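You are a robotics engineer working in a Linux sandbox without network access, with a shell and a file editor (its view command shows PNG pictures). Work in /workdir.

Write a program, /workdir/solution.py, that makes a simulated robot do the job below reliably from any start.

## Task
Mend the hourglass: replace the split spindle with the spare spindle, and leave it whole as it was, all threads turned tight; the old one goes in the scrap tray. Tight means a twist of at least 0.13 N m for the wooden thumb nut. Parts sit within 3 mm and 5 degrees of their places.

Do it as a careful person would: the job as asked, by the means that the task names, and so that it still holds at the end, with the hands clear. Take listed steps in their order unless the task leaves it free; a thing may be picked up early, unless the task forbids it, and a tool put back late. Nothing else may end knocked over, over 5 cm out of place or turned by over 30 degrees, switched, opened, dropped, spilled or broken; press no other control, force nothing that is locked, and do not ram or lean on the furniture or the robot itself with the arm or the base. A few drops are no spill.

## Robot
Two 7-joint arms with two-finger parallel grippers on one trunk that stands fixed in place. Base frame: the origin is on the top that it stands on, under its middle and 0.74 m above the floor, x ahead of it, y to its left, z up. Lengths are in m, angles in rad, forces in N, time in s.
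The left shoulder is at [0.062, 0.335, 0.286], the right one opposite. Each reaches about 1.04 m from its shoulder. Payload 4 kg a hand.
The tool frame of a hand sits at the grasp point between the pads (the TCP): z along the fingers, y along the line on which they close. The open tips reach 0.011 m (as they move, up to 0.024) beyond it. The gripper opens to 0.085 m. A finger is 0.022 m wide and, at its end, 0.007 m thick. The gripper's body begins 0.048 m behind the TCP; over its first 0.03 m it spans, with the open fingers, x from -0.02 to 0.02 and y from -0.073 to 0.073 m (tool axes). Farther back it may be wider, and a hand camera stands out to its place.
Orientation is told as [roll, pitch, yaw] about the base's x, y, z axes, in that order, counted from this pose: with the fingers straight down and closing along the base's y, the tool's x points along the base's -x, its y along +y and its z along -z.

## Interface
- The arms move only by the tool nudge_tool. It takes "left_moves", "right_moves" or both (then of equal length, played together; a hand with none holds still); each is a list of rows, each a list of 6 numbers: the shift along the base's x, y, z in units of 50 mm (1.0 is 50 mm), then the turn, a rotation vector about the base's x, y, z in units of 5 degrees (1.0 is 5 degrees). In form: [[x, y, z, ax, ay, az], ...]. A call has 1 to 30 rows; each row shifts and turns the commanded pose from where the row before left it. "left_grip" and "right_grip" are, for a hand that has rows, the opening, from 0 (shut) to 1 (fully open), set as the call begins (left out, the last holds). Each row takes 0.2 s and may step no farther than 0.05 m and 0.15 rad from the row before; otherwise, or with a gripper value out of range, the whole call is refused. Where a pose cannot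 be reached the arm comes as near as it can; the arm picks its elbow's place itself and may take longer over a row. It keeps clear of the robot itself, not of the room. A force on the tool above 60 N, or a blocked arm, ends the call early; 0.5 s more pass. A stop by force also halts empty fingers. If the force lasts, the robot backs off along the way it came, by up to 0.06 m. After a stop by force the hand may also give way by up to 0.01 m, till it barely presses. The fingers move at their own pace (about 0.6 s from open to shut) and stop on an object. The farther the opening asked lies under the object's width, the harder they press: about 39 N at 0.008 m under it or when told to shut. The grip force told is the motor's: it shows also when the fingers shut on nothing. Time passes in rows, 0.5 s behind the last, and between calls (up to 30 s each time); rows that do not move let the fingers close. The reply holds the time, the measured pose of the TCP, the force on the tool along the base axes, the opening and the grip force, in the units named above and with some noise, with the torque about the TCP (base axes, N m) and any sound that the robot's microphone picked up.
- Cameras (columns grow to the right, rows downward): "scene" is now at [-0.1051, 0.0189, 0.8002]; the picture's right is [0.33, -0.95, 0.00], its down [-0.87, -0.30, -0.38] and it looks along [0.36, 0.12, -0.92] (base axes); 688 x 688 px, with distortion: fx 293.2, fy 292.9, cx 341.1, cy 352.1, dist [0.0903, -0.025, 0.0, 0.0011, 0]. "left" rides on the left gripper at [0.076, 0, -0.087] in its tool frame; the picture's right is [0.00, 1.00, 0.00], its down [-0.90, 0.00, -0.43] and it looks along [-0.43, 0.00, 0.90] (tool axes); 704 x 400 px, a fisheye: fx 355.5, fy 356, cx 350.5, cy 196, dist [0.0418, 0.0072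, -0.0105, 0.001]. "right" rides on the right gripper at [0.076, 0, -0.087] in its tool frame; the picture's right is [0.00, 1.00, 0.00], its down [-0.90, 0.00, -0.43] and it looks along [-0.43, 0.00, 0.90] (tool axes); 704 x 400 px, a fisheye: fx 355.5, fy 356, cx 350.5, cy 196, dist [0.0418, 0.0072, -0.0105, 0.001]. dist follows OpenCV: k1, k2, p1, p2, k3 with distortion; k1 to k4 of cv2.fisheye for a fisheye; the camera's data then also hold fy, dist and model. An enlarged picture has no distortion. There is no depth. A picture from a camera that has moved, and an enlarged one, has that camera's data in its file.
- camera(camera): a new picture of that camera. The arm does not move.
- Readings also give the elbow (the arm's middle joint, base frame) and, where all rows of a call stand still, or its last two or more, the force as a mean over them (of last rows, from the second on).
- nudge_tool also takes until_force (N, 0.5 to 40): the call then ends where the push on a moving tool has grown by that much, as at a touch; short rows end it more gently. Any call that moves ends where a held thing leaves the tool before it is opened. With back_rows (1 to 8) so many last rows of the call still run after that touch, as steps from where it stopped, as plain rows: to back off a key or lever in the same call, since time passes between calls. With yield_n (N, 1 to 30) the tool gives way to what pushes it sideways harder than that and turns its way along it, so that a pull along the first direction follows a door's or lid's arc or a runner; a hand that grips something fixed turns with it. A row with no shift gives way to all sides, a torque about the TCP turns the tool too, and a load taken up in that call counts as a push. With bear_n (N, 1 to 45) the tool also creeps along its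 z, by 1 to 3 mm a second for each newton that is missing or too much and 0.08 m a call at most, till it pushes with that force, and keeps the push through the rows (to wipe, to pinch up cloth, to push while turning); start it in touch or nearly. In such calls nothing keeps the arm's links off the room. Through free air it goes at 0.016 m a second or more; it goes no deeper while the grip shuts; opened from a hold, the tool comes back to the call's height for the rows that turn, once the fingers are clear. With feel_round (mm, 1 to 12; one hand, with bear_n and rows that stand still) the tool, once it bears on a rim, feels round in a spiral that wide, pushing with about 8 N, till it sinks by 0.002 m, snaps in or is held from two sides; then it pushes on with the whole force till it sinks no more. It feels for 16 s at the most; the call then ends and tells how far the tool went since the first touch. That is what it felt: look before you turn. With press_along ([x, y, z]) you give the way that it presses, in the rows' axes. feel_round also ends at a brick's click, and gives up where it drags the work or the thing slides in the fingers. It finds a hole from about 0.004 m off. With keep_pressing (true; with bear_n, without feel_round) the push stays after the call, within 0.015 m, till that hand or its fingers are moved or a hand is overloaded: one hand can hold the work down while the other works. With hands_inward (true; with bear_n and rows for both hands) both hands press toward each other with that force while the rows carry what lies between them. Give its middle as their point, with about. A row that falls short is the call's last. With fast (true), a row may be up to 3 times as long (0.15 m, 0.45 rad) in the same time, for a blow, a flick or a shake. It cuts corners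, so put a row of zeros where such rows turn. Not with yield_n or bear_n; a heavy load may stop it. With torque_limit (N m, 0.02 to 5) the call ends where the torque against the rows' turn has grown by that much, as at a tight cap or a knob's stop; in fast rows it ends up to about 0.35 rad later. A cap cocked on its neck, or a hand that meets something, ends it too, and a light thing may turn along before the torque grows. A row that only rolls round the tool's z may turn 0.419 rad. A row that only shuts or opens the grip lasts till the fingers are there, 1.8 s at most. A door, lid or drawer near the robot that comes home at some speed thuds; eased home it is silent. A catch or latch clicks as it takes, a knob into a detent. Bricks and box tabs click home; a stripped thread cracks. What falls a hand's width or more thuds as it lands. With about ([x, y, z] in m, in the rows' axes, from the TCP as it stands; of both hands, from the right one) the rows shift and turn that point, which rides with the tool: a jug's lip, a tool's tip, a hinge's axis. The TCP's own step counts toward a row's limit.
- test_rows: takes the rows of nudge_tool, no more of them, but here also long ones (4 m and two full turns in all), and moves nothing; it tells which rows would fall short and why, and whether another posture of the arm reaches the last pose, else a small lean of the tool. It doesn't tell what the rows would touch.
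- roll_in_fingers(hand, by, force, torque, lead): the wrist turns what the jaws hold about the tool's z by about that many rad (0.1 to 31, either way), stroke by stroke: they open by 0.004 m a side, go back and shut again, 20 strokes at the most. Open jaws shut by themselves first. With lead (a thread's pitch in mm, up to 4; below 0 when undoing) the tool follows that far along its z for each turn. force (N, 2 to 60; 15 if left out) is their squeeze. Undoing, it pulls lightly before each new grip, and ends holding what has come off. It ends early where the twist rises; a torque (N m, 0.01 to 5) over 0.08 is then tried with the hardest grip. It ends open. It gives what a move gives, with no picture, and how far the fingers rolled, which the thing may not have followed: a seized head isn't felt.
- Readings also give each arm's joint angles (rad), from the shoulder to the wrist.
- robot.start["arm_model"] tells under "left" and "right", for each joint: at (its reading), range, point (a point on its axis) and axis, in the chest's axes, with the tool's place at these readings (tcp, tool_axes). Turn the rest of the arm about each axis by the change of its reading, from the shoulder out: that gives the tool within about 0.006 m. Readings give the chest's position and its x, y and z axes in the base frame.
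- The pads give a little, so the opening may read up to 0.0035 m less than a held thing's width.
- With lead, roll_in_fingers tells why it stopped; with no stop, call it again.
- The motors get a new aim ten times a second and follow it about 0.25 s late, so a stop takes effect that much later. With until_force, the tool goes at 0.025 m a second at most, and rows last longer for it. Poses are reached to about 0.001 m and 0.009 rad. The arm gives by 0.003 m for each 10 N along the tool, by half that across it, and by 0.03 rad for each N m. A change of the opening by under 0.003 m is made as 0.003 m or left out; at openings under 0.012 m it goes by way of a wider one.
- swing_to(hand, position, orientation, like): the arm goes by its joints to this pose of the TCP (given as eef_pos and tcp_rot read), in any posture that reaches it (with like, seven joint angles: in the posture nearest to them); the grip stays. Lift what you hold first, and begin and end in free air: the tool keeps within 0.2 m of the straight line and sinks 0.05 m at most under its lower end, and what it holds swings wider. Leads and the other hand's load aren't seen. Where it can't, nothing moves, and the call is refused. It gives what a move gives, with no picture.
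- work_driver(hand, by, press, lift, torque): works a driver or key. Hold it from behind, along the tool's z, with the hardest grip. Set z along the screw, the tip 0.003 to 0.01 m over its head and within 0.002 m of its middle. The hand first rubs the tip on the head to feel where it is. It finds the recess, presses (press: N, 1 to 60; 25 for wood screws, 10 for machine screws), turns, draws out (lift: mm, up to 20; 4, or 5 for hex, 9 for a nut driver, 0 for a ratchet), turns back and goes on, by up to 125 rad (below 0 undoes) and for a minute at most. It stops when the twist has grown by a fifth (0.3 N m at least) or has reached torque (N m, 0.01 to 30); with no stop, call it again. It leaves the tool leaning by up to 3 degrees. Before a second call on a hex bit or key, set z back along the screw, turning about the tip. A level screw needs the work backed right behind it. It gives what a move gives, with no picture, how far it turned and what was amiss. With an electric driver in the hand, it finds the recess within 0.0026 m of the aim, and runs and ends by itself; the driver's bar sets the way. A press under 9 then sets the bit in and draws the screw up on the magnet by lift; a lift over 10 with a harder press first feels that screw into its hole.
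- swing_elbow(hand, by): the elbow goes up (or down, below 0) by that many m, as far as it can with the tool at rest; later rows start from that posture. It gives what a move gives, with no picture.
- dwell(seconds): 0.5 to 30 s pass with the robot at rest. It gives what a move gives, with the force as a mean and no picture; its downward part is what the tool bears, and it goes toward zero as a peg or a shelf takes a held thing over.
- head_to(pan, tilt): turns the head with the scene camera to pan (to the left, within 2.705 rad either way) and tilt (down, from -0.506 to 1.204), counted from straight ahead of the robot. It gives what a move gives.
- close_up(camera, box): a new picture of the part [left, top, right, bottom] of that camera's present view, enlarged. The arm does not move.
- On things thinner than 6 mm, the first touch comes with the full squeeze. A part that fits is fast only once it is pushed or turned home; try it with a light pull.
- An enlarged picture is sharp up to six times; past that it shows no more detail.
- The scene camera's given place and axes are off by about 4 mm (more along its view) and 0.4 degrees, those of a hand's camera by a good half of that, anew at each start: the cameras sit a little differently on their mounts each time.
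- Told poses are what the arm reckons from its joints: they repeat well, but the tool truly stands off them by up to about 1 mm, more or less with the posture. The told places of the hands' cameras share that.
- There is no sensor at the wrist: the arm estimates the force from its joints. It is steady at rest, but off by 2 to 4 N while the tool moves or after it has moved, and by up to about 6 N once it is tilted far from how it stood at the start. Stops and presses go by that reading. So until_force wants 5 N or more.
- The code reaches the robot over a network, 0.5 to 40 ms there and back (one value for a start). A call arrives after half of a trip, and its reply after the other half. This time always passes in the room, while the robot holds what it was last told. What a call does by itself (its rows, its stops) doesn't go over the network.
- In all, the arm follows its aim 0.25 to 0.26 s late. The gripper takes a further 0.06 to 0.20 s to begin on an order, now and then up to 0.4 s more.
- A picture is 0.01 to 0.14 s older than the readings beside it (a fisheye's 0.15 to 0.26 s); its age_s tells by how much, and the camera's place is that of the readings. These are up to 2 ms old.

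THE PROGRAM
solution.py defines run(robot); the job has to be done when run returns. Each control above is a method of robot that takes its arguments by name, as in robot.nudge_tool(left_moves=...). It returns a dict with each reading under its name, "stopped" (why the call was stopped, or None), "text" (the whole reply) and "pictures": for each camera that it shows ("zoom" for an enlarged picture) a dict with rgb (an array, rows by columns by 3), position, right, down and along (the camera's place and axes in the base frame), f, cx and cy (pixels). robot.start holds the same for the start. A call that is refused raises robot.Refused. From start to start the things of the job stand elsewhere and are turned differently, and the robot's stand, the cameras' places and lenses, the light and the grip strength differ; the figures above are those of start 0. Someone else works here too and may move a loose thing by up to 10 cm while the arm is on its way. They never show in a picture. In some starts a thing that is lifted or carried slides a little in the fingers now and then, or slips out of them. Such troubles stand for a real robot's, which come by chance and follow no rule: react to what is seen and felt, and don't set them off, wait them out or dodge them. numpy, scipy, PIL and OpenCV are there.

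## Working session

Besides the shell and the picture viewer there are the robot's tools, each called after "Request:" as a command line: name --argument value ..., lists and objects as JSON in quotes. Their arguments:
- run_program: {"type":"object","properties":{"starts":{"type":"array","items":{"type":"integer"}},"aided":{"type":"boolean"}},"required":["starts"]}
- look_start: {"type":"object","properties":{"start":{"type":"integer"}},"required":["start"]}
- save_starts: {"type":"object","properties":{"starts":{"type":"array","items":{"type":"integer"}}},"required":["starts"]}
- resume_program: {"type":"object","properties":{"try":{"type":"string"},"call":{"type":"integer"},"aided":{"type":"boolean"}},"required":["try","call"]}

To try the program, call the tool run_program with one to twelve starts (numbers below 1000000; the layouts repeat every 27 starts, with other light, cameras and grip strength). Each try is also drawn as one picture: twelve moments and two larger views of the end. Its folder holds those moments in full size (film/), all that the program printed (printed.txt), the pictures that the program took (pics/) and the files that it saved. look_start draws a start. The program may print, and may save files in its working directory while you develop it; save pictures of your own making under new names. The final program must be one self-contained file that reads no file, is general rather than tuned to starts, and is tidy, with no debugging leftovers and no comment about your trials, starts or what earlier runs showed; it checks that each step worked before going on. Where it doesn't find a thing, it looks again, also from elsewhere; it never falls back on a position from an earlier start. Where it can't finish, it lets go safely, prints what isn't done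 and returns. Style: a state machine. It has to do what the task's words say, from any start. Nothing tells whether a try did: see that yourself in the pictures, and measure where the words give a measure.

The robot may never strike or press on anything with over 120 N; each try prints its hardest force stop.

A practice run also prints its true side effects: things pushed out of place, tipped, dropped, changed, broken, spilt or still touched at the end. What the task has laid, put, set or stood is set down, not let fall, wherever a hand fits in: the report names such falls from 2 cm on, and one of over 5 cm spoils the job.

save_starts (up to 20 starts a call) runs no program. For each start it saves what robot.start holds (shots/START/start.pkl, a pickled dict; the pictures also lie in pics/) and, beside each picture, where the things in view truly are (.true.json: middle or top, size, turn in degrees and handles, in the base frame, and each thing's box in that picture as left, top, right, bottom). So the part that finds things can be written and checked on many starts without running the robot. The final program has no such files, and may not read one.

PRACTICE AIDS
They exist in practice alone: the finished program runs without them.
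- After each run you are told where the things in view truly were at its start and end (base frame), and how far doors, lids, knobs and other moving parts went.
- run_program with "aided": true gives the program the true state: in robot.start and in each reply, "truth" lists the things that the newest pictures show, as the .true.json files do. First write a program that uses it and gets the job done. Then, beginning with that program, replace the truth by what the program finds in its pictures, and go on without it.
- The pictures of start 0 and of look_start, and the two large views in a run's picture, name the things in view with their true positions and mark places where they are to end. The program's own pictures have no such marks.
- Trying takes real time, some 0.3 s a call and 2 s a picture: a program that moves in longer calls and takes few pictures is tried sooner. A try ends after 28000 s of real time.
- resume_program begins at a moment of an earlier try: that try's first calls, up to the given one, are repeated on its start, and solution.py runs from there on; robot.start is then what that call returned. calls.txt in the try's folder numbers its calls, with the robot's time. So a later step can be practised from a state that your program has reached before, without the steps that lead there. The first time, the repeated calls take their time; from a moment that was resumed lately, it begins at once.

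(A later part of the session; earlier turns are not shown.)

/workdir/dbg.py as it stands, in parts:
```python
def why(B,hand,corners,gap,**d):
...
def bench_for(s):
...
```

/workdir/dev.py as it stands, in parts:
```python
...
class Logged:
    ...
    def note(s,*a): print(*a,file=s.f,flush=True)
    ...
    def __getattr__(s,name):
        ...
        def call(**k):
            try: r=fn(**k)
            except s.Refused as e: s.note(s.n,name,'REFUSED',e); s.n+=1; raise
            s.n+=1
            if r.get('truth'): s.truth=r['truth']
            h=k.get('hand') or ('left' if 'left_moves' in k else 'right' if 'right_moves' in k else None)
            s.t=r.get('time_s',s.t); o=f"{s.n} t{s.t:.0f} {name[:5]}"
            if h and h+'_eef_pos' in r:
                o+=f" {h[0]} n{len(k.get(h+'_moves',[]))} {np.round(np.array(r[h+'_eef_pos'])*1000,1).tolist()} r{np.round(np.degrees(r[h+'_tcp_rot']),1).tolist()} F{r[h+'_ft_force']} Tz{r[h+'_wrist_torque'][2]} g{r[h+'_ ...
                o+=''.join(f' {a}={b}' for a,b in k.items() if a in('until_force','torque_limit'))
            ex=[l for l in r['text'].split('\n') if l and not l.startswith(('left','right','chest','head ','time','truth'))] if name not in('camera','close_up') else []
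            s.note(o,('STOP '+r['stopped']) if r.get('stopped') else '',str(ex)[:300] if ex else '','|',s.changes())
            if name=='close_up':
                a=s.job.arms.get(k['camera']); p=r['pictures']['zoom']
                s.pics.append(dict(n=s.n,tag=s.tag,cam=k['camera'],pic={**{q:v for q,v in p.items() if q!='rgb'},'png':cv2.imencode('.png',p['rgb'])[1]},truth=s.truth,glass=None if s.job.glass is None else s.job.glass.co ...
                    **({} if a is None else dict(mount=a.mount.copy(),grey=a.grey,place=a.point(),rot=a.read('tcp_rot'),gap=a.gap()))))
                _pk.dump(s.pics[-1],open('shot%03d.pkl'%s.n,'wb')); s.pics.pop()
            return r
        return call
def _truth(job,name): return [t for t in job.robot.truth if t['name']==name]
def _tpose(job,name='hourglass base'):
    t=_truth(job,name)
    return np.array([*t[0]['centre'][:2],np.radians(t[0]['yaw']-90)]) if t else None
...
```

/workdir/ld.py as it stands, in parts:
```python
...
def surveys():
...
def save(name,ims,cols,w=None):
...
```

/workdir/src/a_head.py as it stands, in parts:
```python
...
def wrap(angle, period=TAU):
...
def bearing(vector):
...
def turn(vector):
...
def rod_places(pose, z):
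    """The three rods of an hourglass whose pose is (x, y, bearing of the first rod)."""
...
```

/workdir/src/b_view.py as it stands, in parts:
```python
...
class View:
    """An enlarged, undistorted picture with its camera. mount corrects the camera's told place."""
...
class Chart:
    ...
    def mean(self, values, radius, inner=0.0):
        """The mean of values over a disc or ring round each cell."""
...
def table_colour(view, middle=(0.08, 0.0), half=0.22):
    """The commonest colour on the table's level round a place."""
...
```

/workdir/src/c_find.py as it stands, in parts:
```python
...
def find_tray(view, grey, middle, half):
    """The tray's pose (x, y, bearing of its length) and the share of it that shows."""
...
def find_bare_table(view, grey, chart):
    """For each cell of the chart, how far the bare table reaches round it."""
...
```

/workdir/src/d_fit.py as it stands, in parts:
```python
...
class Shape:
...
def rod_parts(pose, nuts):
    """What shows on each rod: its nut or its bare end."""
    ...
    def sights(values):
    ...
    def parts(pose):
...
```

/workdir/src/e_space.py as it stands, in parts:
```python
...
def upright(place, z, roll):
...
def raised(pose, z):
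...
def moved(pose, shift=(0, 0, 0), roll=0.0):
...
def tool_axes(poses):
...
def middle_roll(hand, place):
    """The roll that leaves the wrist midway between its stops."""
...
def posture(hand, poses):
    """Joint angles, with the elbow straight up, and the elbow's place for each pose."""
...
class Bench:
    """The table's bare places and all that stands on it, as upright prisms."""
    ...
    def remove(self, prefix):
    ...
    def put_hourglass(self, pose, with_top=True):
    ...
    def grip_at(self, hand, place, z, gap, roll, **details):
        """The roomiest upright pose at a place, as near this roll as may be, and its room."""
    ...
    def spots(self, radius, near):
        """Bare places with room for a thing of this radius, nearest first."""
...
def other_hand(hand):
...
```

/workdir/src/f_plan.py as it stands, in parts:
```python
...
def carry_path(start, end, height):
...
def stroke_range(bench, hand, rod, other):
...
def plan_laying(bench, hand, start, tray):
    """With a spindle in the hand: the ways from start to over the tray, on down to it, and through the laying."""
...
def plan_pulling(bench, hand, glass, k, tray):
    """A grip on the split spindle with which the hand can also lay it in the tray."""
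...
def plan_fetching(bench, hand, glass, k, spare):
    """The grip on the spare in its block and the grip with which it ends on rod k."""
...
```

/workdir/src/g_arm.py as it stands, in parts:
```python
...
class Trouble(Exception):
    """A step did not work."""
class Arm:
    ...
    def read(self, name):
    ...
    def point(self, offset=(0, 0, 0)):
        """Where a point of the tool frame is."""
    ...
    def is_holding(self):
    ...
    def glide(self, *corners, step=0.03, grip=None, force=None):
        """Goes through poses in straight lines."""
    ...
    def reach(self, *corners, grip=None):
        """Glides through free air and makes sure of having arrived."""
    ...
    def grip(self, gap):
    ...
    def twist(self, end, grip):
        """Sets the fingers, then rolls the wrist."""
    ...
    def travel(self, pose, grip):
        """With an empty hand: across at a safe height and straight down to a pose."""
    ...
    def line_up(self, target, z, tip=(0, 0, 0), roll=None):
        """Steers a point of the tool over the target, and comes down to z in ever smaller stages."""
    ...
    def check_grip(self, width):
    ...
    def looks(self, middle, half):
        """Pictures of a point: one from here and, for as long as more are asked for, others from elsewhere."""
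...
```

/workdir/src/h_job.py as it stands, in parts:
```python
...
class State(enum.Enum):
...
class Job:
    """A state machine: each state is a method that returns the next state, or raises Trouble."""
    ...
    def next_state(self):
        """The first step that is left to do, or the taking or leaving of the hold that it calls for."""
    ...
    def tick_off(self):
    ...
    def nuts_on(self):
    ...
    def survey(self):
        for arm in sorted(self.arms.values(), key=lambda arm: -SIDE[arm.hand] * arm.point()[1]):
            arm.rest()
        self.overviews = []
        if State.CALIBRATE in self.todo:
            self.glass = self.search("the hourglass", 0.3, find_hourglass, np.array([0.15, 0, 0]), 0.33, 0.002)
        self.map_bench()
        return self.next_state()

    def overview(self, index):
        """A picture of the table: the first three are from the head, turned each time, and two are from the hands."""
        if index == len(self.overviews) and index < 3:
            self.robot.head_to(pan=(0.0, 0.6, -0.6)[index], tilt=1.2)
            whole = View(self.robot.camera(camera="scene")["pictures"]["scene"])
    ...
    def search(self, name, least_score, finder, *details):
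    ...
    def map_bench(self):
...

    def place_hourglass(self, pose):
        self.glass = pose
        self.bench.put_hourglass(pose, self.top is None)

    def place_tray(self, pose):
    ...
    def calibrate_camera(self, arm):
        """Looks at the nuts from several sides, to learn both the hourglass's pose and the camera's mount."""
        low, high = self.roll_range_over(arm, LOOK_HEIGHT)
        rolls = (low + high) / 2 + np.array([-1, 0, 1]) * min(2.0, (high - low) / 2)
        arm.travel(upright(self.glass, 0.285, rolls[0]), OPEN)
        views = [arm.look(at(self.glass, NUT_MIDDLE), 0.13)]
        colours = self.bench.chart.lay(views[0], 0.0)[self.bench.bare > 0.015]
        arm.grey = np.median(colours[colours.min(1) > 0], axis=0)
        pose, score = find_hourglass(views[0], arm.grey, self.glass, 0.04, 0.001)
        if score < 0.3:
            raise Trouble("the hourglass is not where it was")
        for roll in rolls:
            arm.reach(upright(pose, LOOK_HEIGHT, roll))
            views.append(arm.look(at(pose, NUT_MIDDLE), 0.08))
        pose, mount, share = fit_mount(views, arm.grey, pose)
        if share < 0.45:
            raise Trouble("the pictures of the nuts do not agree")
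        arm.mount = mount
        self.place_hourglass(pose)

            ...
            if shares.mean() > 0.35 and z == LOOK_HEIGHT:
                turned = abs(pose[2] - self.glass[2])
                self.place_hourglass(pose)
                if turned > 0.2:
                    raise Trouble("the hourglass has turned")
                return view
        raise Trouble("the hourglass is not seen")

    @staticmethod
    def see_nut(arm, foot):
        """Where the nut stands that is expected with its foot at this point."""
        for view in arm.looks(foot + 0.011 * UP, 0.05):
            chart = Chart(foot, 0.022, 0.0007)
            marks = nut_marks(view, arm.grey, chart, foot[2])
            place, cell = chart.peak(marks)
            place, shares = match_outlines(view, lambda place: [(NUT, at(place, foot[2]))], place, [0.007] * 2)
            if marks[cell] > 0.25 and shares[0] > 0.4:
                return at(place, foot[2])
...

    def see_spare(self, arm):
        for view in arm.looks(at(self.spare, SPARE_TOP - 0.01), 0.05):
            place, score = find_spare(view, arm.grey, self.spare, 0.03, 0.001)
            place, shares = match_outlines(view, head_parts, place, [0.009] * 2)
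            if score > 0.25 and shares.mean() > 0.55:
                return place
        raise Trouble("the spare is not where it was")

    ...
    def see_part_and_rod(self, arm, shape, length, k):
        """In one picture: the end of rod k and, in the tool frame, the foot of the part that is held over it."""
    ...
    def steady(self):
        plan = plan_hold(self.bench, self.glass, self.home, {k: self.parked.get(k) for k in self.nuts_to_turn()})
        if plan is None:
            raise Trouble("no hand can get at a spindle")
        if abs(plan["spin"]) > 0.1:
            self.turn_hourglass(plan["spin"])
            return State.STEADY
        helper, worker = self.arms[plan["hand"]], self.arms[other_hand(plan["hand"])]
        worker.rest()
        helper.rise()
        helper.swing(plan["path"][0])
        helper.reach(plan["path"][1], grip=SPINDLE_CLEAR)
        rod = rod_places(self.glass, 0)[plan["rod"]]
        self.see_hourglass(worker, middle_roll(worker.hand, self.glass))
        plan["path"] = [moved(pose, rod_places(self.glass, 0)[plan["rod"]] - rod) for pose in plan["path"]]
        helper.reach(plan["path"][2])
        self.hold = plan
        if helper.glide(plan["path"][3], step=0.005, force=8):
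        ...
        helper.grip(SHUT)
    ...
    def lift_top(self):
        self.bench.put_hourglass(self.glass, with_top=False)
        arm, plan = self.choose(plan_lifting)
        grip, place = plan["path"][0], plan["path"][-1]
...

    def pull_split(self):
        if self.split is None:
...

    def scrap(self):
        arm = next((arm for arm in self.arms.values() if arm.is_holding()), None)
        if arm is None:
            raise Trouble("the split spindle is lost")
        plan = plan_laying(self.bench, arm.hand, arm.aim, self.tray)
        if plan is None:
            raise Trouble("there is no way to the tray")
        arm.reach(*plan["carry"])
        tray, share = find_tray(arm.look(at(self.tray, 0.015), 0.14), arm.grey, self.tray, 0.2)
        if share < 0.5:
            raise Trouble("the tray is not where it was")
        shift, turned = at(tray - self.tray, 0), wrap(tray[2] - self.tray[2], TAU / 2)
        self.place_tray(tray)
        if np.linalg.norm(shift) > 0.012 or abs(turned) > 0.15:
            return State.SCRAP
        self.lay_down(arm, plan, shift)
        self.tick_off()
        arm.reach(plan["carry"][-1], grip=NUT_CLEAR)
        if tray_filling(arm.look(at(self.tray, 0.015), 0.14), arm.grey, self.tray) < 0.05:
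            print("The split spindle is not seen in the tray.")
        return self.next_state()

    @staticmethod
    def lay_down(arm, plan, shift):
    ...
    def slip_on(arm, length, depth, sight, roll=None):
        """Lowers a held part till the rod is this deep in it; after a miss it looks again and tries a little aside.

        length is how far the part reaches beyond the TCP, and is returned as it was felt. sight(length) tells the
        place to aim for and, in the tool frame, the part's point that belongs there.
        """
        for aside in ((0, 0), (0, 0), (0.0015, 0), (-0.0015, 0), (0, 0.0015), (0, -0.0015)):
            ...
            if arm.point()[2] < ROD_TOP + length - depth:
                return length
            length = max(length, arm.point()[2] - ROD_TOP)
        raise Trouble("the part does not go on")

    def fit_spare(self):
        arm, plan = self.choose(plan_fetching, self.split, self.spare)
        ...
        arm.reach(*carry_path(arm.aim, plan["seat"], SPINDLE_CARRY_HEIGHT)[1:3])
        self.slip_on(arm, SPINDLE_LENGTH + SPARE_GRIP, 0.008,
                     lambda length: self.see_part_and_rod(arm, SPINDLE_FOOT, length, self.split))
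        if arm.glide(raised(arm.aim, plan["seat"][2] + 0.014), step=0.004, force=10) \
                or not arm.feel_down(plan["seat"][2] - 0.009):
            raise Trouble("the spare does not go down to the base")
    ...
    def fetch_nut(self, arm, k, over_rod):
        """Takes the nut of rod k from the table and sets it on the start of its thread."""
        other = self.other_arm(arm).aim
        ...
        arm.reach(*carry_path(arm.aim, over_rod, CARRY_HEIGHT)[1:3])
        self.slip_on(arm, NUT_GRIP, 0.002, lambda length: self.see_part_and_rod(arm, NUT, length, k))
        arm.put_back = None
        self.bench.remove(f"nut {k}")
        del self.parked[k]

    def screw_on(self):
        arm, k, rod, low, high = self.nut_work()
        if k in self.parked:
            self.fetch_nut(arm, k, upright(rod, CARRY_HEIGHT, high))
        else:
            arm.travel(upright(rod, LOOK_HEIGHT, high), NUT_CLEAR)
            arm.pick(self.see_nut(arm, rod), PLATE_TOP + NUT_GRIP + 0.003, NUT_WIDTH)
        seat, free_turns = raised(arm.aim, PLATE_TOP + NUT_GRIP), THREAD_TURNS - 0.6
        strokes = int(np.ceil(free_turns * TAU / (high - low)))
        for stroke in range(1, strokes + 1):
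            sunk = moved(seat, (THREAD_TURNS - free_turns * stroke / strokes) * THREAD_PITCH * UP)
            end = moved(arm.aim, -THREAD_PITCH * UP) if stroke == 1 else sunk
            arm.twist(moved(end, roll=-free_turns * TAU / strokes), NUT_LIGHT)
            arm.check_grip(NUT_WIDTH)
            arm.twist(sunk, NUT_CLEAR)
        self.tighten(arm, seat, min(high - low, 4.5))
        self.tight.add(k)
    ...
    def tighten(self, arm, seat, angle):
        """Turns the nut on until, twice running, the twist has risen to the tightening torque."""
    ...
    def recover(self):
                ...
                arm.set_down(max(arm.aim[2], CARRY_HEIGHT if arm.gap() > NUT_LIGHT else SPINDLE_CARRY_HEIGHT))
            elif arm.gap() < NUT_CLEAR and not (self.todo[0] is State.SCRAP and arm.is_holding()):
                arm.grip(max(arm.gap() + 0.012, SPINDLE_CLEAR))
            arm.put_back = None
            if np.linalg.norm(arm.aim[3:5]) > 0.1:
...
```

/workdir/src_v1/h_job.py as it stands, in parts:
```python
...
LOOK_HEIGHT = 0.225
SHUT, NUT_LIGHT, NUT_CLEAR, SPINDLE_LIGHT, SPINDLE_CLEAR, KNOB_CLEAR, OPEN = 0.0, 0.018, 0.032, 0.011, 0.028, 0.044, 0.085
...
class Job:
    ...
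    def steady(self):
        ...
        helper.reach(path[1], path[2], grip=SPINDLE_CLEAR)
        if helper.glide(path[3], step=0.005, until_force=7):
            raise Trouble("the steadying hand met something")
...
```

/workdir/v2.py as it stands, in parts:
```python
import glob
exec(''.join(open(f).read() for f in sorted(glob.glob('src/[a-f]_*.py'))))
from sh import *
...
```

```bash
cd /workdir; python3 - <<'E'
s=open('src/h_job.py').read()
def rep(a,b):
    global s
    assert s.count(a)==1,(s.count(a),a)
    s=s.replace(a,b)
rep('''            self.glass = self.search("the hourglass", 0.3, find_hourglass, np.array([0.15, 0, 0]), 0.33, 0.002)
        self.map_bench()
''','''            self.glass = self.search("the hourglass", 0.3, find_hourglass, np.array([0.15, 0, 0]), 0.33, 0.002)
        else:
            view = self.overview(0)
            pose, score = find_hourglass(view, table_colour(view), self.glass, 0.2, 0.0015, self.nuts_on())
            if score > 0.3:
                self.notice_move(pose)
        self.map_bench()
''')
rep('''    def place_hourglass(self, pose):''','''    def notice_move(self, pose):
        """Whether someone has moved the hourglass, to this pose; if so, that is where it now belongs."""
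        if np.linalg.norm(pose[:2] - self.glass[:2]) < 0.015:
            return False
        self.home += pose[2] - self.glass[2]
        self.place_hourglass(pose)
        return True

    def place_hourglass(self, pose):''')
rep('''            if score < 0.3:
                continue
            if np.linalg.norm(pose[:2] - self.glass[:2]) > 0.015:
                self.home += pose[2] - self.glass[2]
                self.place_hourglass(pose)
                raise Trouble("the hourglass has been moved")
            pose, shares = match_outlines(view, lambda pose: rod_parts(pose, nuts), pose, [0.004, 0.004, 0.06])
            if shares.mean() > 0.35 and z == LOOK_HEIGHT:
''','''            if score > 0.3 and self.notice_move(pose):
                raise Trouble("the hourglass has been moved")
            pose, shares = match_outlines(view, lambda pose: rod_parts(pose, nuts), pose, [0.004, 0.004, 0.06])
            if score > 0.3 and shares.mean() > 0.35 and z == LOOK_HEIGHT:
''')
rep('''        self.bench.put_hourglass(self.glass, with_top=False)
''','')
a=s.index('    def scrap(self):'); b=s.index('    @staticmethod\n    def lay_down')
s=s[:a]+'''    def scrap(self):
        arm = min(self.arms.values(), key=lambda arm: np.linalg.norm(arm.aim[:2] - self.tray[:2]) - arm.is_holding())
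        if arm.is_holding():
            plan = plan_laying(self.bench, arm.hand, arm.aim, self.tray)
            if plan is None:
                raise Trouble("there is no way to the tray")
            arm.reach(*plan["carry"])
            planned = self.tray
            self.see_tray(arm)
            shift = at(self.tray - planned, 0)
            if np.linalg.norm(shift) > 0.012 or abs(wrap(self.tray[2] - planned[2], TAU / 2)) > 0.15:
                return State.SCRAP
            self.lay_down(arm, plan, shift)
            arm.reach(plan["carry"][-1], grip=OPEN)
        else:
            arm.travel(self.bench.grip_at(arm.hand, self.tray, 0.25, OPEN, arm.aim[5])[0], OPEN)
        if tray_filling(self.see_tray(arm), arm.grey, self.tray) < 0.05:
            raise Trouble("the split spindle is not in the tray")
        self.tick_off()
        return self.next_state()

'''+s[b:]
rep('''    def see_spare(self, arm):''','''    def see_tray(self, arm):
        """Measures the tray's pose from above; returns the picture."""
        for view in arm.looks(at(self.tray, 0.015), 0.14):
            pose, share = find_tray(view, arm.grey, self.tray, 0.2)
            if share > 0.5:
                self.place_tray(pose)
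                return view
        raise Trouble("the tray is not where it was")

    def see_spare(self, arm):''')
rep('''        length is how far the part reaches beyond the TCP, and is returned as it was felt. sight(length) tells the
        place to aim for and, in the tool frame, the part's point that belongs there.
''','''        length is how far the part reaches beyond the TCP. sight(length) tells the place to aim for, which is also
        returned, and, in the tool frame, the part's point that belongs there.
''')
rep('''                return length
''','''                return target
''')
rep('''        self.slip_on(arm, SPINDLE_LENGTH + SPARE_GRIP, 0.008,
                     lambda length: self.see_part_and_rod(arm, SPINDLE_FOOT, length, self.split))
        if arm.glide(raised(arm.aim, plan["seat"][2] + 0.014), step=0.004, force=10) \\
''','''        rod = self.slip_on(arm, SPINDLE_LENGTH + SPARE_GRIP, 0.008,
                           lambda length: self.see_part_and_rod(arm, SPINDLE_FOOT, length, self.split))
        if arm.glide(upright(rod, plan["seat"][2] + 0.016, arm.aim[5]), step=0.005, force=10) \\
''')
rep('''        """Takes the nut of rod k from the table and sets it on the start of its thread."""''','''        """Takes the nut of rod k from the table and sets it on the start of its thread; returns the rod's place."""''')
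rep('''        self.slip_on(arm, NUT_GRIP, 0.002, lambda length: self.see_part_and_rod(arm, NUT, length, k))
        arm.put_back = None
        self.bench.remove(f"nut {k}")
        del self.parked[k]
''','''        rod = self.slip_on(arm, NUT_GRIP, 0.002, lambda length: self.see_part_and_rod(arm, NUT, length, k))
        arm.put_back = None
        self.bench.remove(f"nut {k}")
        del self.parked[k]
        arm.grip(NUT_CLEAR)
        return rod
''')
a=s.index('        if k in self.parked:\n            self.fetch_nut'); b=s.index('        self.tighten(arm, seat')
s=s[:a]+'''        if k in self.parked:
            rod = self.fetch_nut(arm, k, upright(rod, CARRY_HEIGHT, high))
        else:
            arm.travel(upright(rod, LOOK_HEIGHT, high), NUT_CLEAR)
            rod = self.see_nut(arm, rod)
        arm.line_up(rod, PLATE_TOP + NUT_GRIP + THREAD_TURNS * THREAD_PITCH)
        seat, free_turns = raised(arm.aim, PLATE_TOP + NUT_GRIP), THREAD_TURNS - 0.6
        strokes = int(np.ceil(free_turns * TAU / (high - low)))
        for turns in np.linspace(0, free_turns, strokes + 1)[1:]:
            sunk = moved(seat, (THREAD_TURNS - turns) * THREAD_PITCH * UP)
            arm.twist(moved(sunk, roll=-free_turns * TAU / strokes), NUT_LIGHT)
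            arm.check_grip(NUT_WIDTH)
            arm.twist(sunk, NUT_CLEAR)
'''+s[b:]
rep('''            elif arm.gap() < NUT_CLEAR and not (self.todo[0] is State.SCRAP and arm.is_holding()):
                arm.grip(max(arm.gap() + 0.012, SPINDLE_CLEAR))
''','''            elif arm.is_holding() and self.todo[0] is not State.SCRAP:
                arm.grip(arm.gap() + 0.014)
''')
open('src/h_job.py','w').write(s)

s=open('dev.py').read()
a=s.index('def _truth(')
s=s[:a]+'''def _fmt(r):
    if isinstance(r,tuple): return ' '.join(_fmt(x) for x in r)
    return str(np.round(np.array(r,float)*1000,1).tolist()) if isinstance(r,np.ndarray) else '' if isinstance(r,View) else str(r)
_L=[None]
def _traced(name):
    fn=getattr(Job,name); static=isinstance(Job.__dict__[name],staticmethod)
    def f(*a,**k):
        L=_L[0]; old=L.tag; L.tag=name
        try: r=fn(*a,**k)
        finally: L.tag=old
        L.note(f'  > {name}',_fmt(r),_fmt(L.job.glass) if name in('see_hourglass','calibrate_camera') else _fmt(L.job.tray) if name=='see_tray' else ''); return r
    setattr(Job,name,staticmethod(f) if static else f)
def _scored(name):
    fn=globals()[name]
    def f(*a,**k):
        r=fn(*a,**k); v=r[-1] if isinstance(r,tuple) else r
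        if not _deep[0]: _L[0].note('    ~',name,np.round(v,2),_fmt(r[0]) if name.startswith(('find','fit_h')) else '')
        return r
    def g(*a,**k):
        _deep[0]+=1
        try: return f2(*a,**k)
        finally: _deep[0]-=1
    f2=fn
    fn=g
    globals()[name]=f
_deep=[0]
for _n in 'find_hourglass find_tray find_spare find_split find_lying_top find_lying_nut tray_filling match_outlines fit_outlines fit_mount fit_heights'.split(): _scored(_n)
_lu=Arm.line_up
def _line_up(self,target,z,tip=(0,0,0),roll=None):
    _lu(self,target,z,tip,roll); self.robot.note('  > line_up miss',np.round((self.point(tip)[:2]-target[:2])*1000,2),'tip',np.round(np.array(tip)*1000,1),'aim off',np.round((self.point()-self.aim[:3])*1000,1))
Arm.line_up=_line_up
def _dump(job,state):
    d={k:v for k,v in job.__dict__.items() if k not in('robot','arms','bench','overviews')}
    d['todo']=[t.name for t in job.todo]
    _pk.dump(dict(job=d,bench={k:v for k,v in job.bench.__dict__.items() if k!='chart'},state=state.name,n=job.robot.n,
        arms={h:{k:v for k,v in a.__dict__.items() if k not in('robot','reply')} for h,a in job.arms.items()}),open('ck%03d_%s.pkl'%(job.robot.n,state.name),'wb'))
def _staged(name):
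    fn=getattr(Job,name)
    def f(self):
        if name=='fit_spare' and MIDSURVEY and not self.__dict__.get('mid'): self.mid=True; return State.SURVEY
        self.robot.note('==',name,self.robot.n,'t%.0f'%self.robot.t); self.robot.tag=name
        if name not in ('survey','calibrate'): _dump(self,State[name.upper()])
        try: return fn(self)
        except Exception as e:
            self.robot.note('!!',name,e if isinstance(e,Trouble) else _tb.format_exc()); raise
    setattr(Job,name,f)
def run(robot):
    if not _L[0]:
        for n in dir(Job):
            if n.startswith(('see_','calibrate_')): _traced(n)
        for st in State:
            if hasattr(Job,st.name.lower()): _staged(st.name.lower())
    L=_L[0]=Logged(robot); job=L.job=Job(L); t0=_tm.time(); state=State.SURVEY
    if RESUME:
        d=_pk.load(open(RESUME,'rb')); job.__dict__.update(d['job']); job.todo=[State[t] for t in job.todo]; job.bench.__dict__.update(d['bench']); L.n=d['n']; state=State[d['state']]
        first=_pk.load(open(RESUME.rsplit('/',1)[0]+'/lens.pkl','rb')); L.start={**robot.start,'pictures':first}
        for h,a in job.arms.items(): a.__dict__.update(d['arms'][h])
    _pk.dump({h:L.start['pictures'][h] for h in SIDE},open('lens.pkl','wb'))
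    job.run(state)
    print('end t%.0f w%.0f n%d'%(L.t,_tm.time()-t0,L.n))
'''
s=s.replace("glass=None if s.job.glass is None else s.job.glass.copy(),","glass=None if s.job.glass is None else s.job.glass.copy(),parked=dict(s.job.parked),top=s.job.top,spare=s.job.spare,tray=s.job.tray,")
open('dev.py','w').write(s)
E
cat > build.sh <<'E'
#!/bin/bash
# build.sh final | dev [checkpoint]      (MID=1: extra survey before fit_spare)
cd /workdir
cat src/*.py > solution.py
if [ "$1" = dev ]; then cat dev.py >> solution.py; echo "RESUME='$2'; MIDSURVEY=${MID:-0}" >> solution.py; fi
python3 -m py_compile solution.py && wc -l solution.py
E
cat > mock.py <<'E'
# dry run of the whole state machine on a surveyed layout; hand vision is stubbed.  mock.py START [split]
import sys,os,re,pickle,time,numpy as np
from ld import *
K=int(sys.argv[1]); SPLIT=int(sys.argv[2]) if len(sys.argv)>2 else None
S=surveys()[K]; start=pickle.load(open('shots/%d/start.pkl'%(K%27),'rb'))
src=open('solution.py').read(); d='/tmp/mock/%d'%K
os.makedirs(d,exist_ok=True); os.chdir(d); os.system('rm -f %s/*'%d)
exec(src)
base=[t for t in S['truth'] if t['name']=='hourglass base'][0]
class R:
    class Refused(Exception): pass
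    def __init__(s):
        s.start={**start,'truth':S['truth']}; s.t=0; s.stop=None
        s.p={h:np.array(start[h+'_eef_pos'],float) for h in SIDE}; s.R={h:Rotation.from_euler('xyz',start[h+'_tcp_rot']) for h in SIDE}; s.g={h:.085 for h in SIDE}; s.f={h:0 for h in SIDE}
    def rep(s,stop=None,**k):
        r=dict(start); r.update(time_s=s.t,stopped=stop,text='',truth=S['truth'],**k)
        for h in SIDE:
            r[h+'_eef_pos']=s.p[h].tolist(); r[h+'_tcp_rot']=s.R[h].as_euler('xyz').tolist(); r[h+'_finger_gap']=s.g[h]; r[h+'_gripper_force']=s.f[h]
            A=s.R[h].as_matrix()@np.diag([-1.,1,-1]); hg=np.cross(UP,-A[:,2]); n=np.linalg.norm(hg); l=hg*np.arctan2(n,-A[2,2])/max(n,1e-9)
            r[h+'_joint angles']=posture(h,np.array([[*s.p[h],*l[:2],bearing(turn(l).T@A[:,0])]]))[0][0].tolist()
        return r
    def nudge_tool(s,**k):
        stop=None
        for h in SIDE:
            rows=k.get(h+'_moves')
            if rows is None: continue
            assert 1<=len(rows)<=30
            if h+'_grip' in k:
                assert 0<=k[h+'_grip']<=1; g=k[h+'_grip']*.085; tag=_L[0].tag; tilted=s.R[h].apply([0,0,1])[2]<.9
                w=.0145 if tilted or tag in('pull_split','fit_spare') else .0212 if tag in('unscrew','screw_on') else .0255
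                s.g[h]=max(g,w); s.f[h]=20*(g<w)
            for r in rows:
                r=np.array(r); assert np.linalg.norm(r[:3])<=1.0001
                a=np.radians(5*r[3:]); z=s.R[h].apply([0,0,1])
                assert np.linalg.norm(a)<=.15 or (np.linalg.norm(np.cross(a,z))<.01 and np.linalg.norm(r[:3])<.02),(r,z)
                s.p[h]=s.p[h]+r[:3]*.05; s.R[h]=Rotation.from_rotvec(a)*s.R[h]
            if k.get('until_force')==5 and len(rows)<30: stop='the force on the tool changed by as much as was asked'; s.p[h]=s.p[h]+[0,0,.003]
            s.t+=.2*len(rows)+.5
        return s.rep(stop)
    def swing_to(s,hand,position,orientation,like):
        s.p[hand]=np.array(position); s.R[hand]=Rotation.from_euler('xyz',orientation); s.t+=3; return s.rep()
    def head_to(s,**k): return s.rep()
    def roll_in_fingers(s,hand,**k): s.g[hand]=.03; s.f[hand]=0; s.t+=10; return s.rep('the twist at the wrist rose to the torque asked for')
    def camera(s,camera): return dict(text='',pictures={'scene':S['scene']})
    def close_up(s,camera,box):
        assert box[2]>box[0] and box[3]>box[1],box
        return dict(text='',pictures={'zoom':S['zoom'] if camera=='scene' else S['views'][0][0]})
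def cc(self,arm): arm.grey=table_colour(self.overviews[0]); self.place_hourglass(np.array([*base['centre'][:2],np.radians(base['yaw']-90)]))
Job.calibrate_camera=cc
_fh=find_hourglass
find_hourglass=lambda v,g,guess,half,step,nuts=(0,1,2):_fh(v,g,guess,half,step,nuts) if _L[0].tag=='survey' else (guess.copy(),1.)
match_outlines=lambda v,parts,guess,spans:(parts(guess),(np.array(guess,float),np.ones(3)))[1]
fit_outlines=lambda sights,guess,spread,start=None:(sights(np.array(guess)),(np.array(guess,float),np.ones(8)))[1]
_ft=find_tray; find_tray=lambda v,g,m,h:_ft(v,g,m,h) if h>.3 else (m.copy(),1.)
_fs=find_spare; find_spare=lambda v,g,m,h,s:_fs(v,g,m,h,s) if h>.3 else (m.copy(),1.)
_nm=nut_marks; bump=lambda ch:1-np.linalg.norm(ch.xy-ch.xy.mean((0,1)),axis=2)
nut_marks=lambda v,g,ch,f:_nm(v,g,ch,f) if ch.step>.001 else bump(ch)
_rm=rod_marks; rod_marks=lambda v,g,ch:_rm(v,g,ch) if ch.step>.001 else bump(ch)
tray_filling=lambda *a:.2
find_split=lambda *a:(SPLIT or 0,1.)
out=[]
def tell(name,f):
    fn=globals()[name]
    def g(*a,**k): r=fn(*a,**k); out.append(f(r) if r else name[5:9]+':-'); return r
    globals()[name]=g
tell('plan_hold',lambda p:'[H%s m%.1f spin%.0f %s]'%(p['hand'][0],p['merit']-2*len(p['nuts']),np.degrees(p['spin']),''.join(map(str,p['nuts']))))
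for n in 'pulling fetching capping lifting'.split(): tell('plan_'+n,lambda p,n=n:'%s%s%.3f'%(n[:4],p['hand'][0],p['merit']))
t0=time.time(); run(R()); print(K%27,' '.join(out),'%.0fs'%(time.time()-t0))
E
./build.sh dev && python3 mock.py 29; python3 -c "
from ld import *; print(sorted(surveys()))"
```

```text
1796 solution.py
The hourglass is mended.
end t1120 w20 n382
2 [Hr m1.8 spin0 12] [Hl m1.7 spin0 0] liftl-0.069 liftr-0.083 pulll0.072 pullr0.072 fetcl0.017 fetc:- cappl0.018 capp:- [Hr m1.9 spin0 12] [Hl m1.7 spin0 0] 20s
[0, 28, 29, 31, 32, 33, 34, 35, 37, 39, 44, 45, 46]
```

```bash
cd /workdir; ls runs/013_start9; cat >> ld.py <<'E'
def layouts():
    S=surveys(); out={k%27:s for k,s in S.items()}; any_=S[29]
    for f in sorted(glob.glob('runs/0[1-9][0-9]_start*/shot00[3-9].pkl')):
        k=int(re.search(r'start(\d+)',f).group(1))%27
        if k in out: continue
        s=pickle.load(open(f,'rb'))
        if s['cam']!='scene' or not s['truth']: continue
        s['pic']['rgb']=cv2.imdecode(s['pic']['png'],1); out[k]=dict(zoom=s['pic'],truth=s['truth'],scene=any_['scene'],views=any_['views'])
    return out
E
sed -i 's/S=surveys()\[K\]/S=layouts()[K]/' mock.py; python3 -c "
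from ld import *; print(sorted(layouts()))"
```

```text
calls.txt
film
film.png
lens.pkl
log.txt
pics
printed.txt
shot006.pkl
solution.py
[0, 1, 2, 3, 4, 5, 6, 7, 8, 9, 10, 11, 12, 13, 14, 15, 16, 17, 18, 19, 20, 21, 23, 26]
```

```bash
cd /workdir; export OMP_NUM_THREADS=1 OPENBLAS_NUM_THREADS=1; time (for k in 0 1 2 3 4 5 6 7 8 9 10 11 12 13 14 15 16 17 18 19 20 21 23 26; do echo $k; done | xargs -P2 -I{} sh -c 'timeout 200 python3 mock.py {} 2>&1 | grep -v "is mended\|^end" | uniq | tail -4 | cut -c1-330')
```

```text
1 [Hl m1.4 spin0 01] [Hl m0.8 spin120 2] [Hl m1.2 spin0 2] liftl-0.018 liftr0.007 pulll0.064 pull:- fetc:- fetcr0.017 capp:- cappr0.020 [Hl m1.2 spin0 02] [Hl m1.0 spin-120 1] [Hl m1.4 spin0 1] 14s
0 [Hr m1.9 spin0 12] [Hl m1.8 spin0 0] liftl-0.070 liftr-0.222 pull:- pullr0.071 fetcl0.017 fetc:- cappl0.020 capp:- [Hr m1.9 spin0 12] [Hl m1.8 spin0 0] 14s
3 [Hl m0.4 spin40 01] [Hl m0.8 spin0 01] [Hl m0.4 spin120 2] [Hl m0.8 spin0 2] liftl-0.035 liftr0.001 pulll0.072 pull:- fetc:- fetcr0.017 capp:- cappr0.020 [Hl m0.8 spin0 02] [Hl m0.4 spin120 1] [Hl m0.8 spin0 1] 15s
2 [Hr m1.8 spin0 12] [Hl m1.7 spin0 0] liftl-0.069 liftr-0.083 pulll0.072 pullr0.072 fetcl0.017 fetc:- cappl0.018 capp:- [Hr m1.9 spin0 12] [Hl m1.7 spin0 0] 18s
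4 [Hl m1.8 spin0 01] [Hl m1.2 spin120 2] [Hl m1.6 spin0 2] liftl-0.012 liftr0.016 pulll0.071 pull:- fetc:- fetcr0.015 capp:- cappr0.020 [Hl m1.6 spin0 02] [Hl m1.4 spin-120 1] [Hl m1.8 spin0 1] 14s
5 [Hl m1.9 spin0 02] [Hr m1.9 spin0 1] liftl-0.062 liftr-0.143 pulll0.072 pullr0.072 fetcl0.016 fetc:- cappl0.018 capp:- [Hl m1.9 spin0 02] [Hr m1.9 spin0 1] 17s
6 [Hr m1.6 spin0 12] [Hr m1.0 spin120 0] [Hr m1.4 spin0 0] lift:- liftr-0.130 pulll0.064 pullr0.073 fetcl0.014 fetc:- capp:- cappr0.020 [Hr m1.4 spin0 01] [Hr m1.2 spin-120 2] [Hr m1.6 spin0 2] 27s
7 [Hl m1.8 spin0 01] [Hl m1.2 spin120 2] [Hl m1.6 spin0 2] liftl-0.001 liftr0.005 pulll0.072 pull:- fetc:- fetcr0.017 capp:- cappr0.020 [Hl m1.6 spin0 02] [Hl m1.4 spin-120 1] [Hl m1.8 spin0 1] 22s
8 [Hl m1.5 spin0 01] [Hl m0.9 spin120 2] [Hl m1.3 spin0 2] liftl-0.025 liftr0.008 pulll0.072 pull:- fetc:- fetcr0.016 capp:- cappr0.020 [Hl m1.3 spin0 02] [Hl m1.1 spin-120 1] [Hl m1.5 spin0 1] 13s
9 [Hl m1.9 spin0 01] [Hl m1.3 spin120 2] [Hl m1.7 spin0 2] liftl0.032 liftr0.032 pulll0.072 pull:- fetc:- fetcr0.017 cappl0.019 cappr0.019 [Hl m1.7 spin0 02] [Hl m1.5 spin-120 1] [Hl m1.9 spin0 1] 16s
10 [Hl m1.7 spin0 01] [Hr m1.7 spin0 2] liftl-0.013 liftr0.006 pulll0.072 pull:- fetc:- fetcr0.017 capp:- cappr0.020 [Hl m1.6 spin0 01] [Hr m1.7 spin0 2] 12s
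11 [Hl m1.9 spin0 12] [Hl m1.3 spin120 0] [Hl m1.7 spin0 0] liftl-0.089 liftr-0.300 pull:- pullr0.069 fetcl0.017 fetc:- cappl0.020 capp:- [Hl m1.7 spin0 01] [Hl m1.5 spin-120 2] [Hl m1.9 spin0 2] 20s
12 [Hl m1.9 spin0 01] [Hr m1.4 spin0 2] liftl-0.059 liftr-0.055 pulll0.073 pull:- fetc:- fetcr0.017 capp:- cappr0.020 [Hl m1.9 spin0 01] [Hr m1.4 spin0 2] 15s
14 [Hl m1.7 spin0 01] [Hl m1.1 spin120 2] [Hl m1.5 spin0 2] liftl0.010 liftr0.015 pulll0.065 pull:- fetc:- fetcr0.017 cappl0.018 cappr0.018 [Hl m1.5 spin0 02] [Hl m1.3 spin-120 1] [Hl m1.7 spin0 1] 12s
13 [Hl m1.9 spin0 12] [Hr m1.6 spin0 0] liftl-0.019 liftr-0.066 pull:- pullr0.072 fetcl0.017 fetcr0.017 cappl0.020 capp:- [Hl m1.9 spin0 12] [Hr m1.8 spin0 0] 20s
15 [Hl m1.9 spin0 01] [Hl m1.3 spin120 2] [Hl m1.7 spin0 2] liftl0.009 liftr0.034 pulll0.072 pull:- fetc:- fetcr0.016 capp:- cappr0.020 [Hl m1.7 spin0 02] [Hl m1.5 spin-120 1] [Hl m1.9 spin0 1] 15s
16 [Hr m1.9 spin0 12] [Hl m1.7 spin0 0] liftl-0.050 liftr-0.228 pull:- pullr0.068 fetcl0.017 fetc:- cappl0.020 capp:- [Hr m1.9 spin0 12] [Hl m1.7 spin0 0] 17s
17 [Hl m1.6 spin0 01] [Hl m1.0 spin120 2] [Hl m1.4 spin0 2] liftl-0.013 liftr0.002 pulll0.067 pull:- fetc:- fetcr0.017 capp:- cappr0.020 [Hl m1.4 spin0 02] [Hl m1.2 spin-120 1] [Hl m1.6 spin0 1] 15s
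18 [Hr m1.4 spin0 02] [Hr m0.8 spin120 1] [Hr m1.2 spin0 1] liftl-0.200 liftr-0.002 pulll0.073 pullr0.070 fetcl0.017 fetc:- capp:- cappr0.019 [Hr m1.2 spin0 12] [Hr m1.0 spin-120 0] [Hr m1.4 spin0 0] 16s
20 [Hl m1.9 spin0 01] [Hl m1.3 spin120 2] [Hl m1.7 spin0 2] liftl-0.051 liftr-0.052 pulll0.072 pull:- fetc:- fetcr0.016 cappl0.020 capp:- [Hl m1.7 spin0 02] [Hl m1.7 spin0 1] 15s
19 [Hr m1.9 spin0 12] [Hr m1.3 spin120 0] [Hr m1.7 spin0 0] liftl-0.145 liftr-0.233 pull:- pullr0.072 fetcl0.016 fetc:- cappl0.016 capp:- [Hr m1.7 spin0 01] [Hr m1.5 spin-120 2] [Hr m1.9 spin0 2] 28s
21 [Hl m0.8 spin20 02] [Hl m1.2 spin0 02] [Hr m1.0 spin0 1] liftl-0.088 liftr0.011 pulll0.072 pull:- fetc:- fetcr0.016 capp:- cappr0.020 [Hl m1.2 spin0 02] [Hr m1.0 spin0 1] 14s
26 [Hl m1.9 spin0 12] [Hl m1.3 spin120 0] [Hl m1.7 spin0 0] lift:- liftr-0.184 pull:- pullr0.072 fetcl0.016 fetc:- capp:- cappr0.020 [Hl m1.7 spin0 01] [Hl m1.5 spin-120 2] [Hl m1.9 spin0 2] 21s
real	6m26.536s
user	9m40.683s
sys	0m4.920s
```

```bash
cd /workdir; export OMP_NUM_THREADS=1 OPENBLAS_NUM_THREADS=1; grep "==\|!!" /tmp/mock/23/log.txt | head -40; cat > t7.py <<'E'
import glob,sys
exec(''.join(open(f).read() for f in sorted(glob.glob('src/[a-f]_*.py'))))
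from ld import *
exec(open('dbg.py').read())
for k,s in sorted(layouts().items())[int(sys.argv[1])::2]:
    B,glass,tray,spare=bench_for(s); B.put_hourglass(glass,False); o=''
    for j in range(3):
        o+=' | %4.0f '%np.degrees(wrap(glass[2]+j*TAU/3))+''.join(h[0] if plan_pulling(B,h,glass,j,tray) else '-' for h in SIDE)+' '+''.join(h[0] if plan_fetching(B,h,glass,j,spare) else '-' for h in SIDE)
    print(k,glass[:2].round(2),o,flush=True)
E
(python3 t7.py 0 > /tmp/a0 & python3 t7.py 1 > /tmp/a1; wait); sort -n /tmp/a0 /tmp/a1
```

```text
== survey 0 t0
== calibrate 5 t6
== steady 5 t6
== unscrew 14 t21
== unscrew 47 t158
!! unscrew there is no place for the nut
== recover 47 t158
== let_go 49 t162
== survey 54 t173
== steady 57 t173
== steady 71 t191
== unscrew 81 t208
!! unscrew there is no place for the nut
== recover 81 t208
== let_go 83 t211
== survey 88 t222
== steady 91 t222
== unscrew 100 t237
!! unscrew there is no place for the nut
== recover 100 t237
== let_go 102 t240
== survey 107 t251
== steady 110 t251
== unscrew 119 t266
!! unscrew there is no place for the nut
== recover 119 t266
== let_go 121 t268
== survey 126 t280
== steady 129 t280
== unscrew 138 t295
!! unscrew there is no place for the nut
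== recover 138 t295
== let_go 140 t297
== survey 145 t309
== steady 148 t309
== unscrew 157 t324
!! unscrew there is no place for the nut
== recover 157 t324
== let_go 159 t326
== survey 164 t338
0 [0.22 0.02]  |  -32 -r l- |   88 -r l- | -152 -r l-
1 [0.17 0.03]  |  164 l- -r |  -76 l- -r |   44 l- -r
2 [ 0.18 -0.06]  |  -38 lr l- |   82 lr l- | -158 lr l-
3 [ 0.18 -0.01]  |  148 l- -r |  -92 l- -r |   28 l- -r
4 [0.15 0.01]  |  150 l- -r |  -90 l- -r |   30 l- -r
5 [ 0.28 -0.08]  |  -59 lr l- |   61 lr l- | -179 lr l-
6 [ 0.2  -0.22]  |  -45 lr l- |   75 lr l- | -165 l- l-
7 [0.17 0.  ]  |  142 l- -r |  -98 l- -r |   22 l- -r
8 [0.15 0.04]  | -171 l- -r |  -51 l- -r |   69 l- -r
9 [ 0.19 -0.05]  |  156 l- -r |  -84 l- -r |   36 l- -r
10 [0.18 0.07]  |  144 l- -r |  -96 l- -r |   24 l- -r
11 [0.18 0.05]  |    9 -r l- |  129 -r l- | -111 -r l-
12 [ 0.16 -0.08]  | -174 l- -r |  -54 l- -r |   66 l- -r
13 [0.23 0.01]  |   33 -r lr |  153 -r lr |  -87 -r lr
14 [ 0.15 -0.02]  |  144 l- -r |  -96 l- -r |   24 l- -r
15 [ 0.18 -0.01]  | -179 l- -r |  -59 l- -r |   61 l- -r
16 [ 0.2  -0.02]  |  -25 -r l- |   95 -r l- | -145 -r l-
17 [0.17 0.04]  | -166 l- -r |  -46 l- -r |   74 l- -r
18 [ 0.06 -0.15]  |   31 lr lr |  151 lr lr |  -89 -- --
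19 [ 0.17 -0.04]  |   -6 -r l- |  114 -r l- | -126 -r l-
20 [0.16 0.13]  | -173 l- -r |  -53 l- -r |   67 l- -r
21 [0.16 0.04]  | -124 l- -r |   -4 l- -r |  116 l- -r
23 [ 0.08 -0.15]  |  -23 l- l- |   97 lr l- | -143 l- l-
26 [ 0.15 -0.11]  |   11 -r l- |  131 -r l- | -109 -r l-
```

```bash
cd /workdir; ls /tmp/mock/23 | head -8; cat > t8.py <<'E'
import glob,sys,pickle
exec(''.join(open(f).read() for f in sorted(glob.glob('src/[a-f]_*.py'))))
from ld import *
exec(open('dbg.py').read())
def load(f):
    d=pickle.load(open(f,'rb')); B=Bench(); B.__dict__.update(d['bench']); return d,B
def draw(B,v,extra=()):
    im=np.clip(B.chart.lay(v,0.0),0,255).astype(np.uint8); im[B.bare<=0]//=2; im=cv2.resize(im,None,fx=3,fy=3)
    px=lambda p:tuple(int(x) for x in ((np.array(p[:2])-B.chart.origin)/B.chart.step*3)[::-1])
    for n,(c,r,lo,hi) in B.prisms.items():
        if len(c)==1: cv2.circle(im,px(c[0]),int(r/B.chart.step*3),(255,255,0),1)
        else: cv2.polylines(im,[np.array([px(p) for p in c])],True,(255,255,0),1)
    for p,col in extra: cv2.circle(im,px(p),3,col,-1)
    return im[::-1,::-1]
if __name__=='__main__':
    d,B=load('/tmp/mock/23/ck047_UNSCREW.pkl'); J=d['job']; h=other_hand(J['hold']['hand']); other=J['hold']['path'][-1]; print(J['hold'],J['parked'])
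    k=min(J['hold']['nuts']-set(J['parked'])); rod=rod_places(J['glass'],0)[k]; lo,hi=stroke_range(B,h,rod,other); start=upright(rod,LOOK_HEIGHT,hi); print(lo,hi,middle_roll(h,rod))
    ex=[(other,(0,0,255)),(other[:3]-.3*tool_axes(other)[:,2],(0,0,255))]
    import collections; C=collections.Counter()
    for spot in B.spots(.026,start):
        end,room=B.grip_at(h,spot,NUT_GRIP,KNOB_CLEAR,start[5],other=other); ex.append((spot,(0,255,0) if room>.006 else (255,0,0)))
        if room>.006: p=carry_path(start,end,CARRY_HEIGHT); C[why(B,h,p[1:3],KNOB_WIDTH,other=other,load=NUT_LOAD)[:18]]+=1
    print(C); save('pics/a.png',[draw(B,View(layouts()[23]['zoom']),ex)],1)
E
python3 t8.py
```

```text
ck005_STEADY.pkl
ck014_UNSCREW.pkl
ck047_RECOVER.pkl
ck047_UNSCREW.pkl
ck049_LET_GO.pkl
ck057_STEADY.pkl
ck071_STEADY.pkl
ck081_RECOVER.pkl
{'merit': np.float64(5.6567893450918785), 'hand': 'left', 'rod': 0, 'path': [array([ 0.20233719, -0.14757055,  0.35      , -0.2041591 ,  0.88431022,
        0.2268928 ]), array([ 0.20233719, -0.14757055,  0.12117461, -0.2041591 ,  0.88431022,
        0.2268928 ]), array([ 0.15981536, -0.15738749,  0.10270477, -0.2041591 ,  0.88431022,
        0.2268928 ]), array([ 0.13524531, -0.16305993,  0.0830036 , -0.2041591 ,  0.88431022,
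        0.2268928 ])], 'spin': 0.0, 'nuts': {1, 2}} {1: array([0.0417, 0.1497])}
-0.9791229116342341 4.320877088365766 1.6708770883657658
Counter({'post 3 -0.055': 5, 'post 3 -0.050': 5, 'post 3 -0.057': 5, 'post 3 -0.053': 5, 'post 3 -0.063': 4, 'post 3 -0.051': 4, 'post 3 -0.056': 3, 'post 3 -0.046': 3, 'post 3 -0.045': 3, 'post 3 -0.058': 3, 'post 3 -0.054': 3, 'post 3 -0.033': 2, 'post 3 -0.043': 2, 'post 3 -0.049': 2, 'post 3 -0.042': 2, 'post 3 -0.048': 2, 'post 3 -0.028': 1, 'post 3 -0.024': 1, 'other 0.003': 1, 'other 0.014': 1, 'post 3 -0.032': 1, 'post 3 -0.040': 1, 'post 3 -0.023': 1, 'post 3 -0.018': 1, 'post 3 -0.052': 1, 'post 3 -0.062': 1, 'post 3 -0.022': 1, 'post 3 -0.029': 1, 'post 3 -0.027': 1, 'post 3 -0.034': 1, 'post 3 -0.059': 1, 'post 3 -0.038': 1, 'post 3 -0.044': 1})
```

View /workdir/pics/a.png

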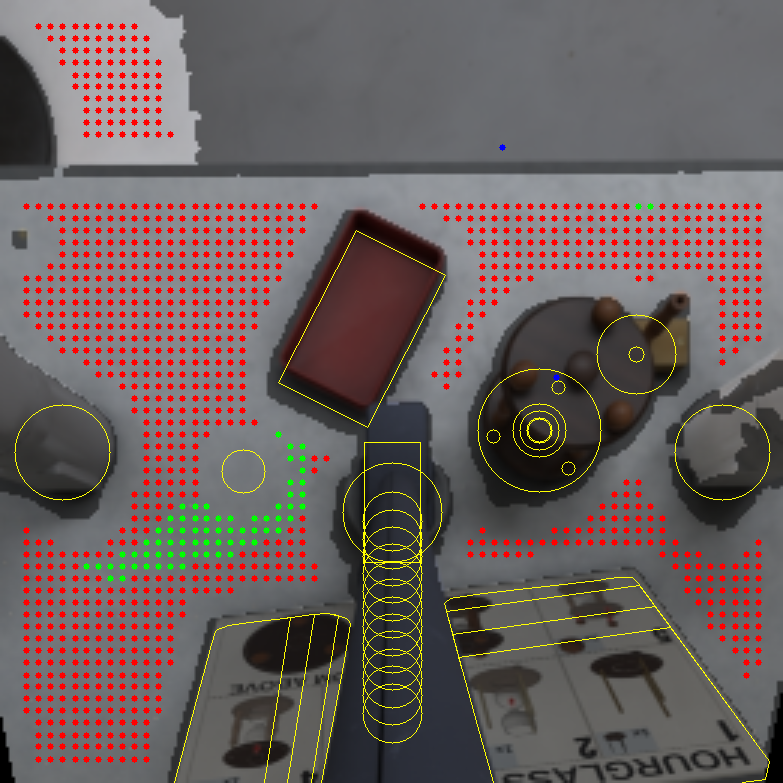

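```bash
cd /workdir; cat > t9.py <<'E'
import glob,sys
exec(''.join(open(f).read() for f in sorted(glob.glob('src/[a-f]_*.py'))))
from ld import *
ims=[]
for k,s in sorted(layouts().items()):
    v=View(s['zoom']); g=table_colour(v); B=Bench(); bare=find_bare_table(v,g,B.chart)
    im=np.clip(B.chart.lay(v,0.0)*130/g.mean(),0,255).astype(np.uint8); im[...,1][bare>.026]=200; im=np.ascontiguousarray(im[::-1,::-1]); cv2.putText(im,str(k),(3,20),0,.7,(255,0,0),2); ims.append(im)
save('pics/a.png',ims,6)
E
python3 t9.py
```

```text
(no output)
```

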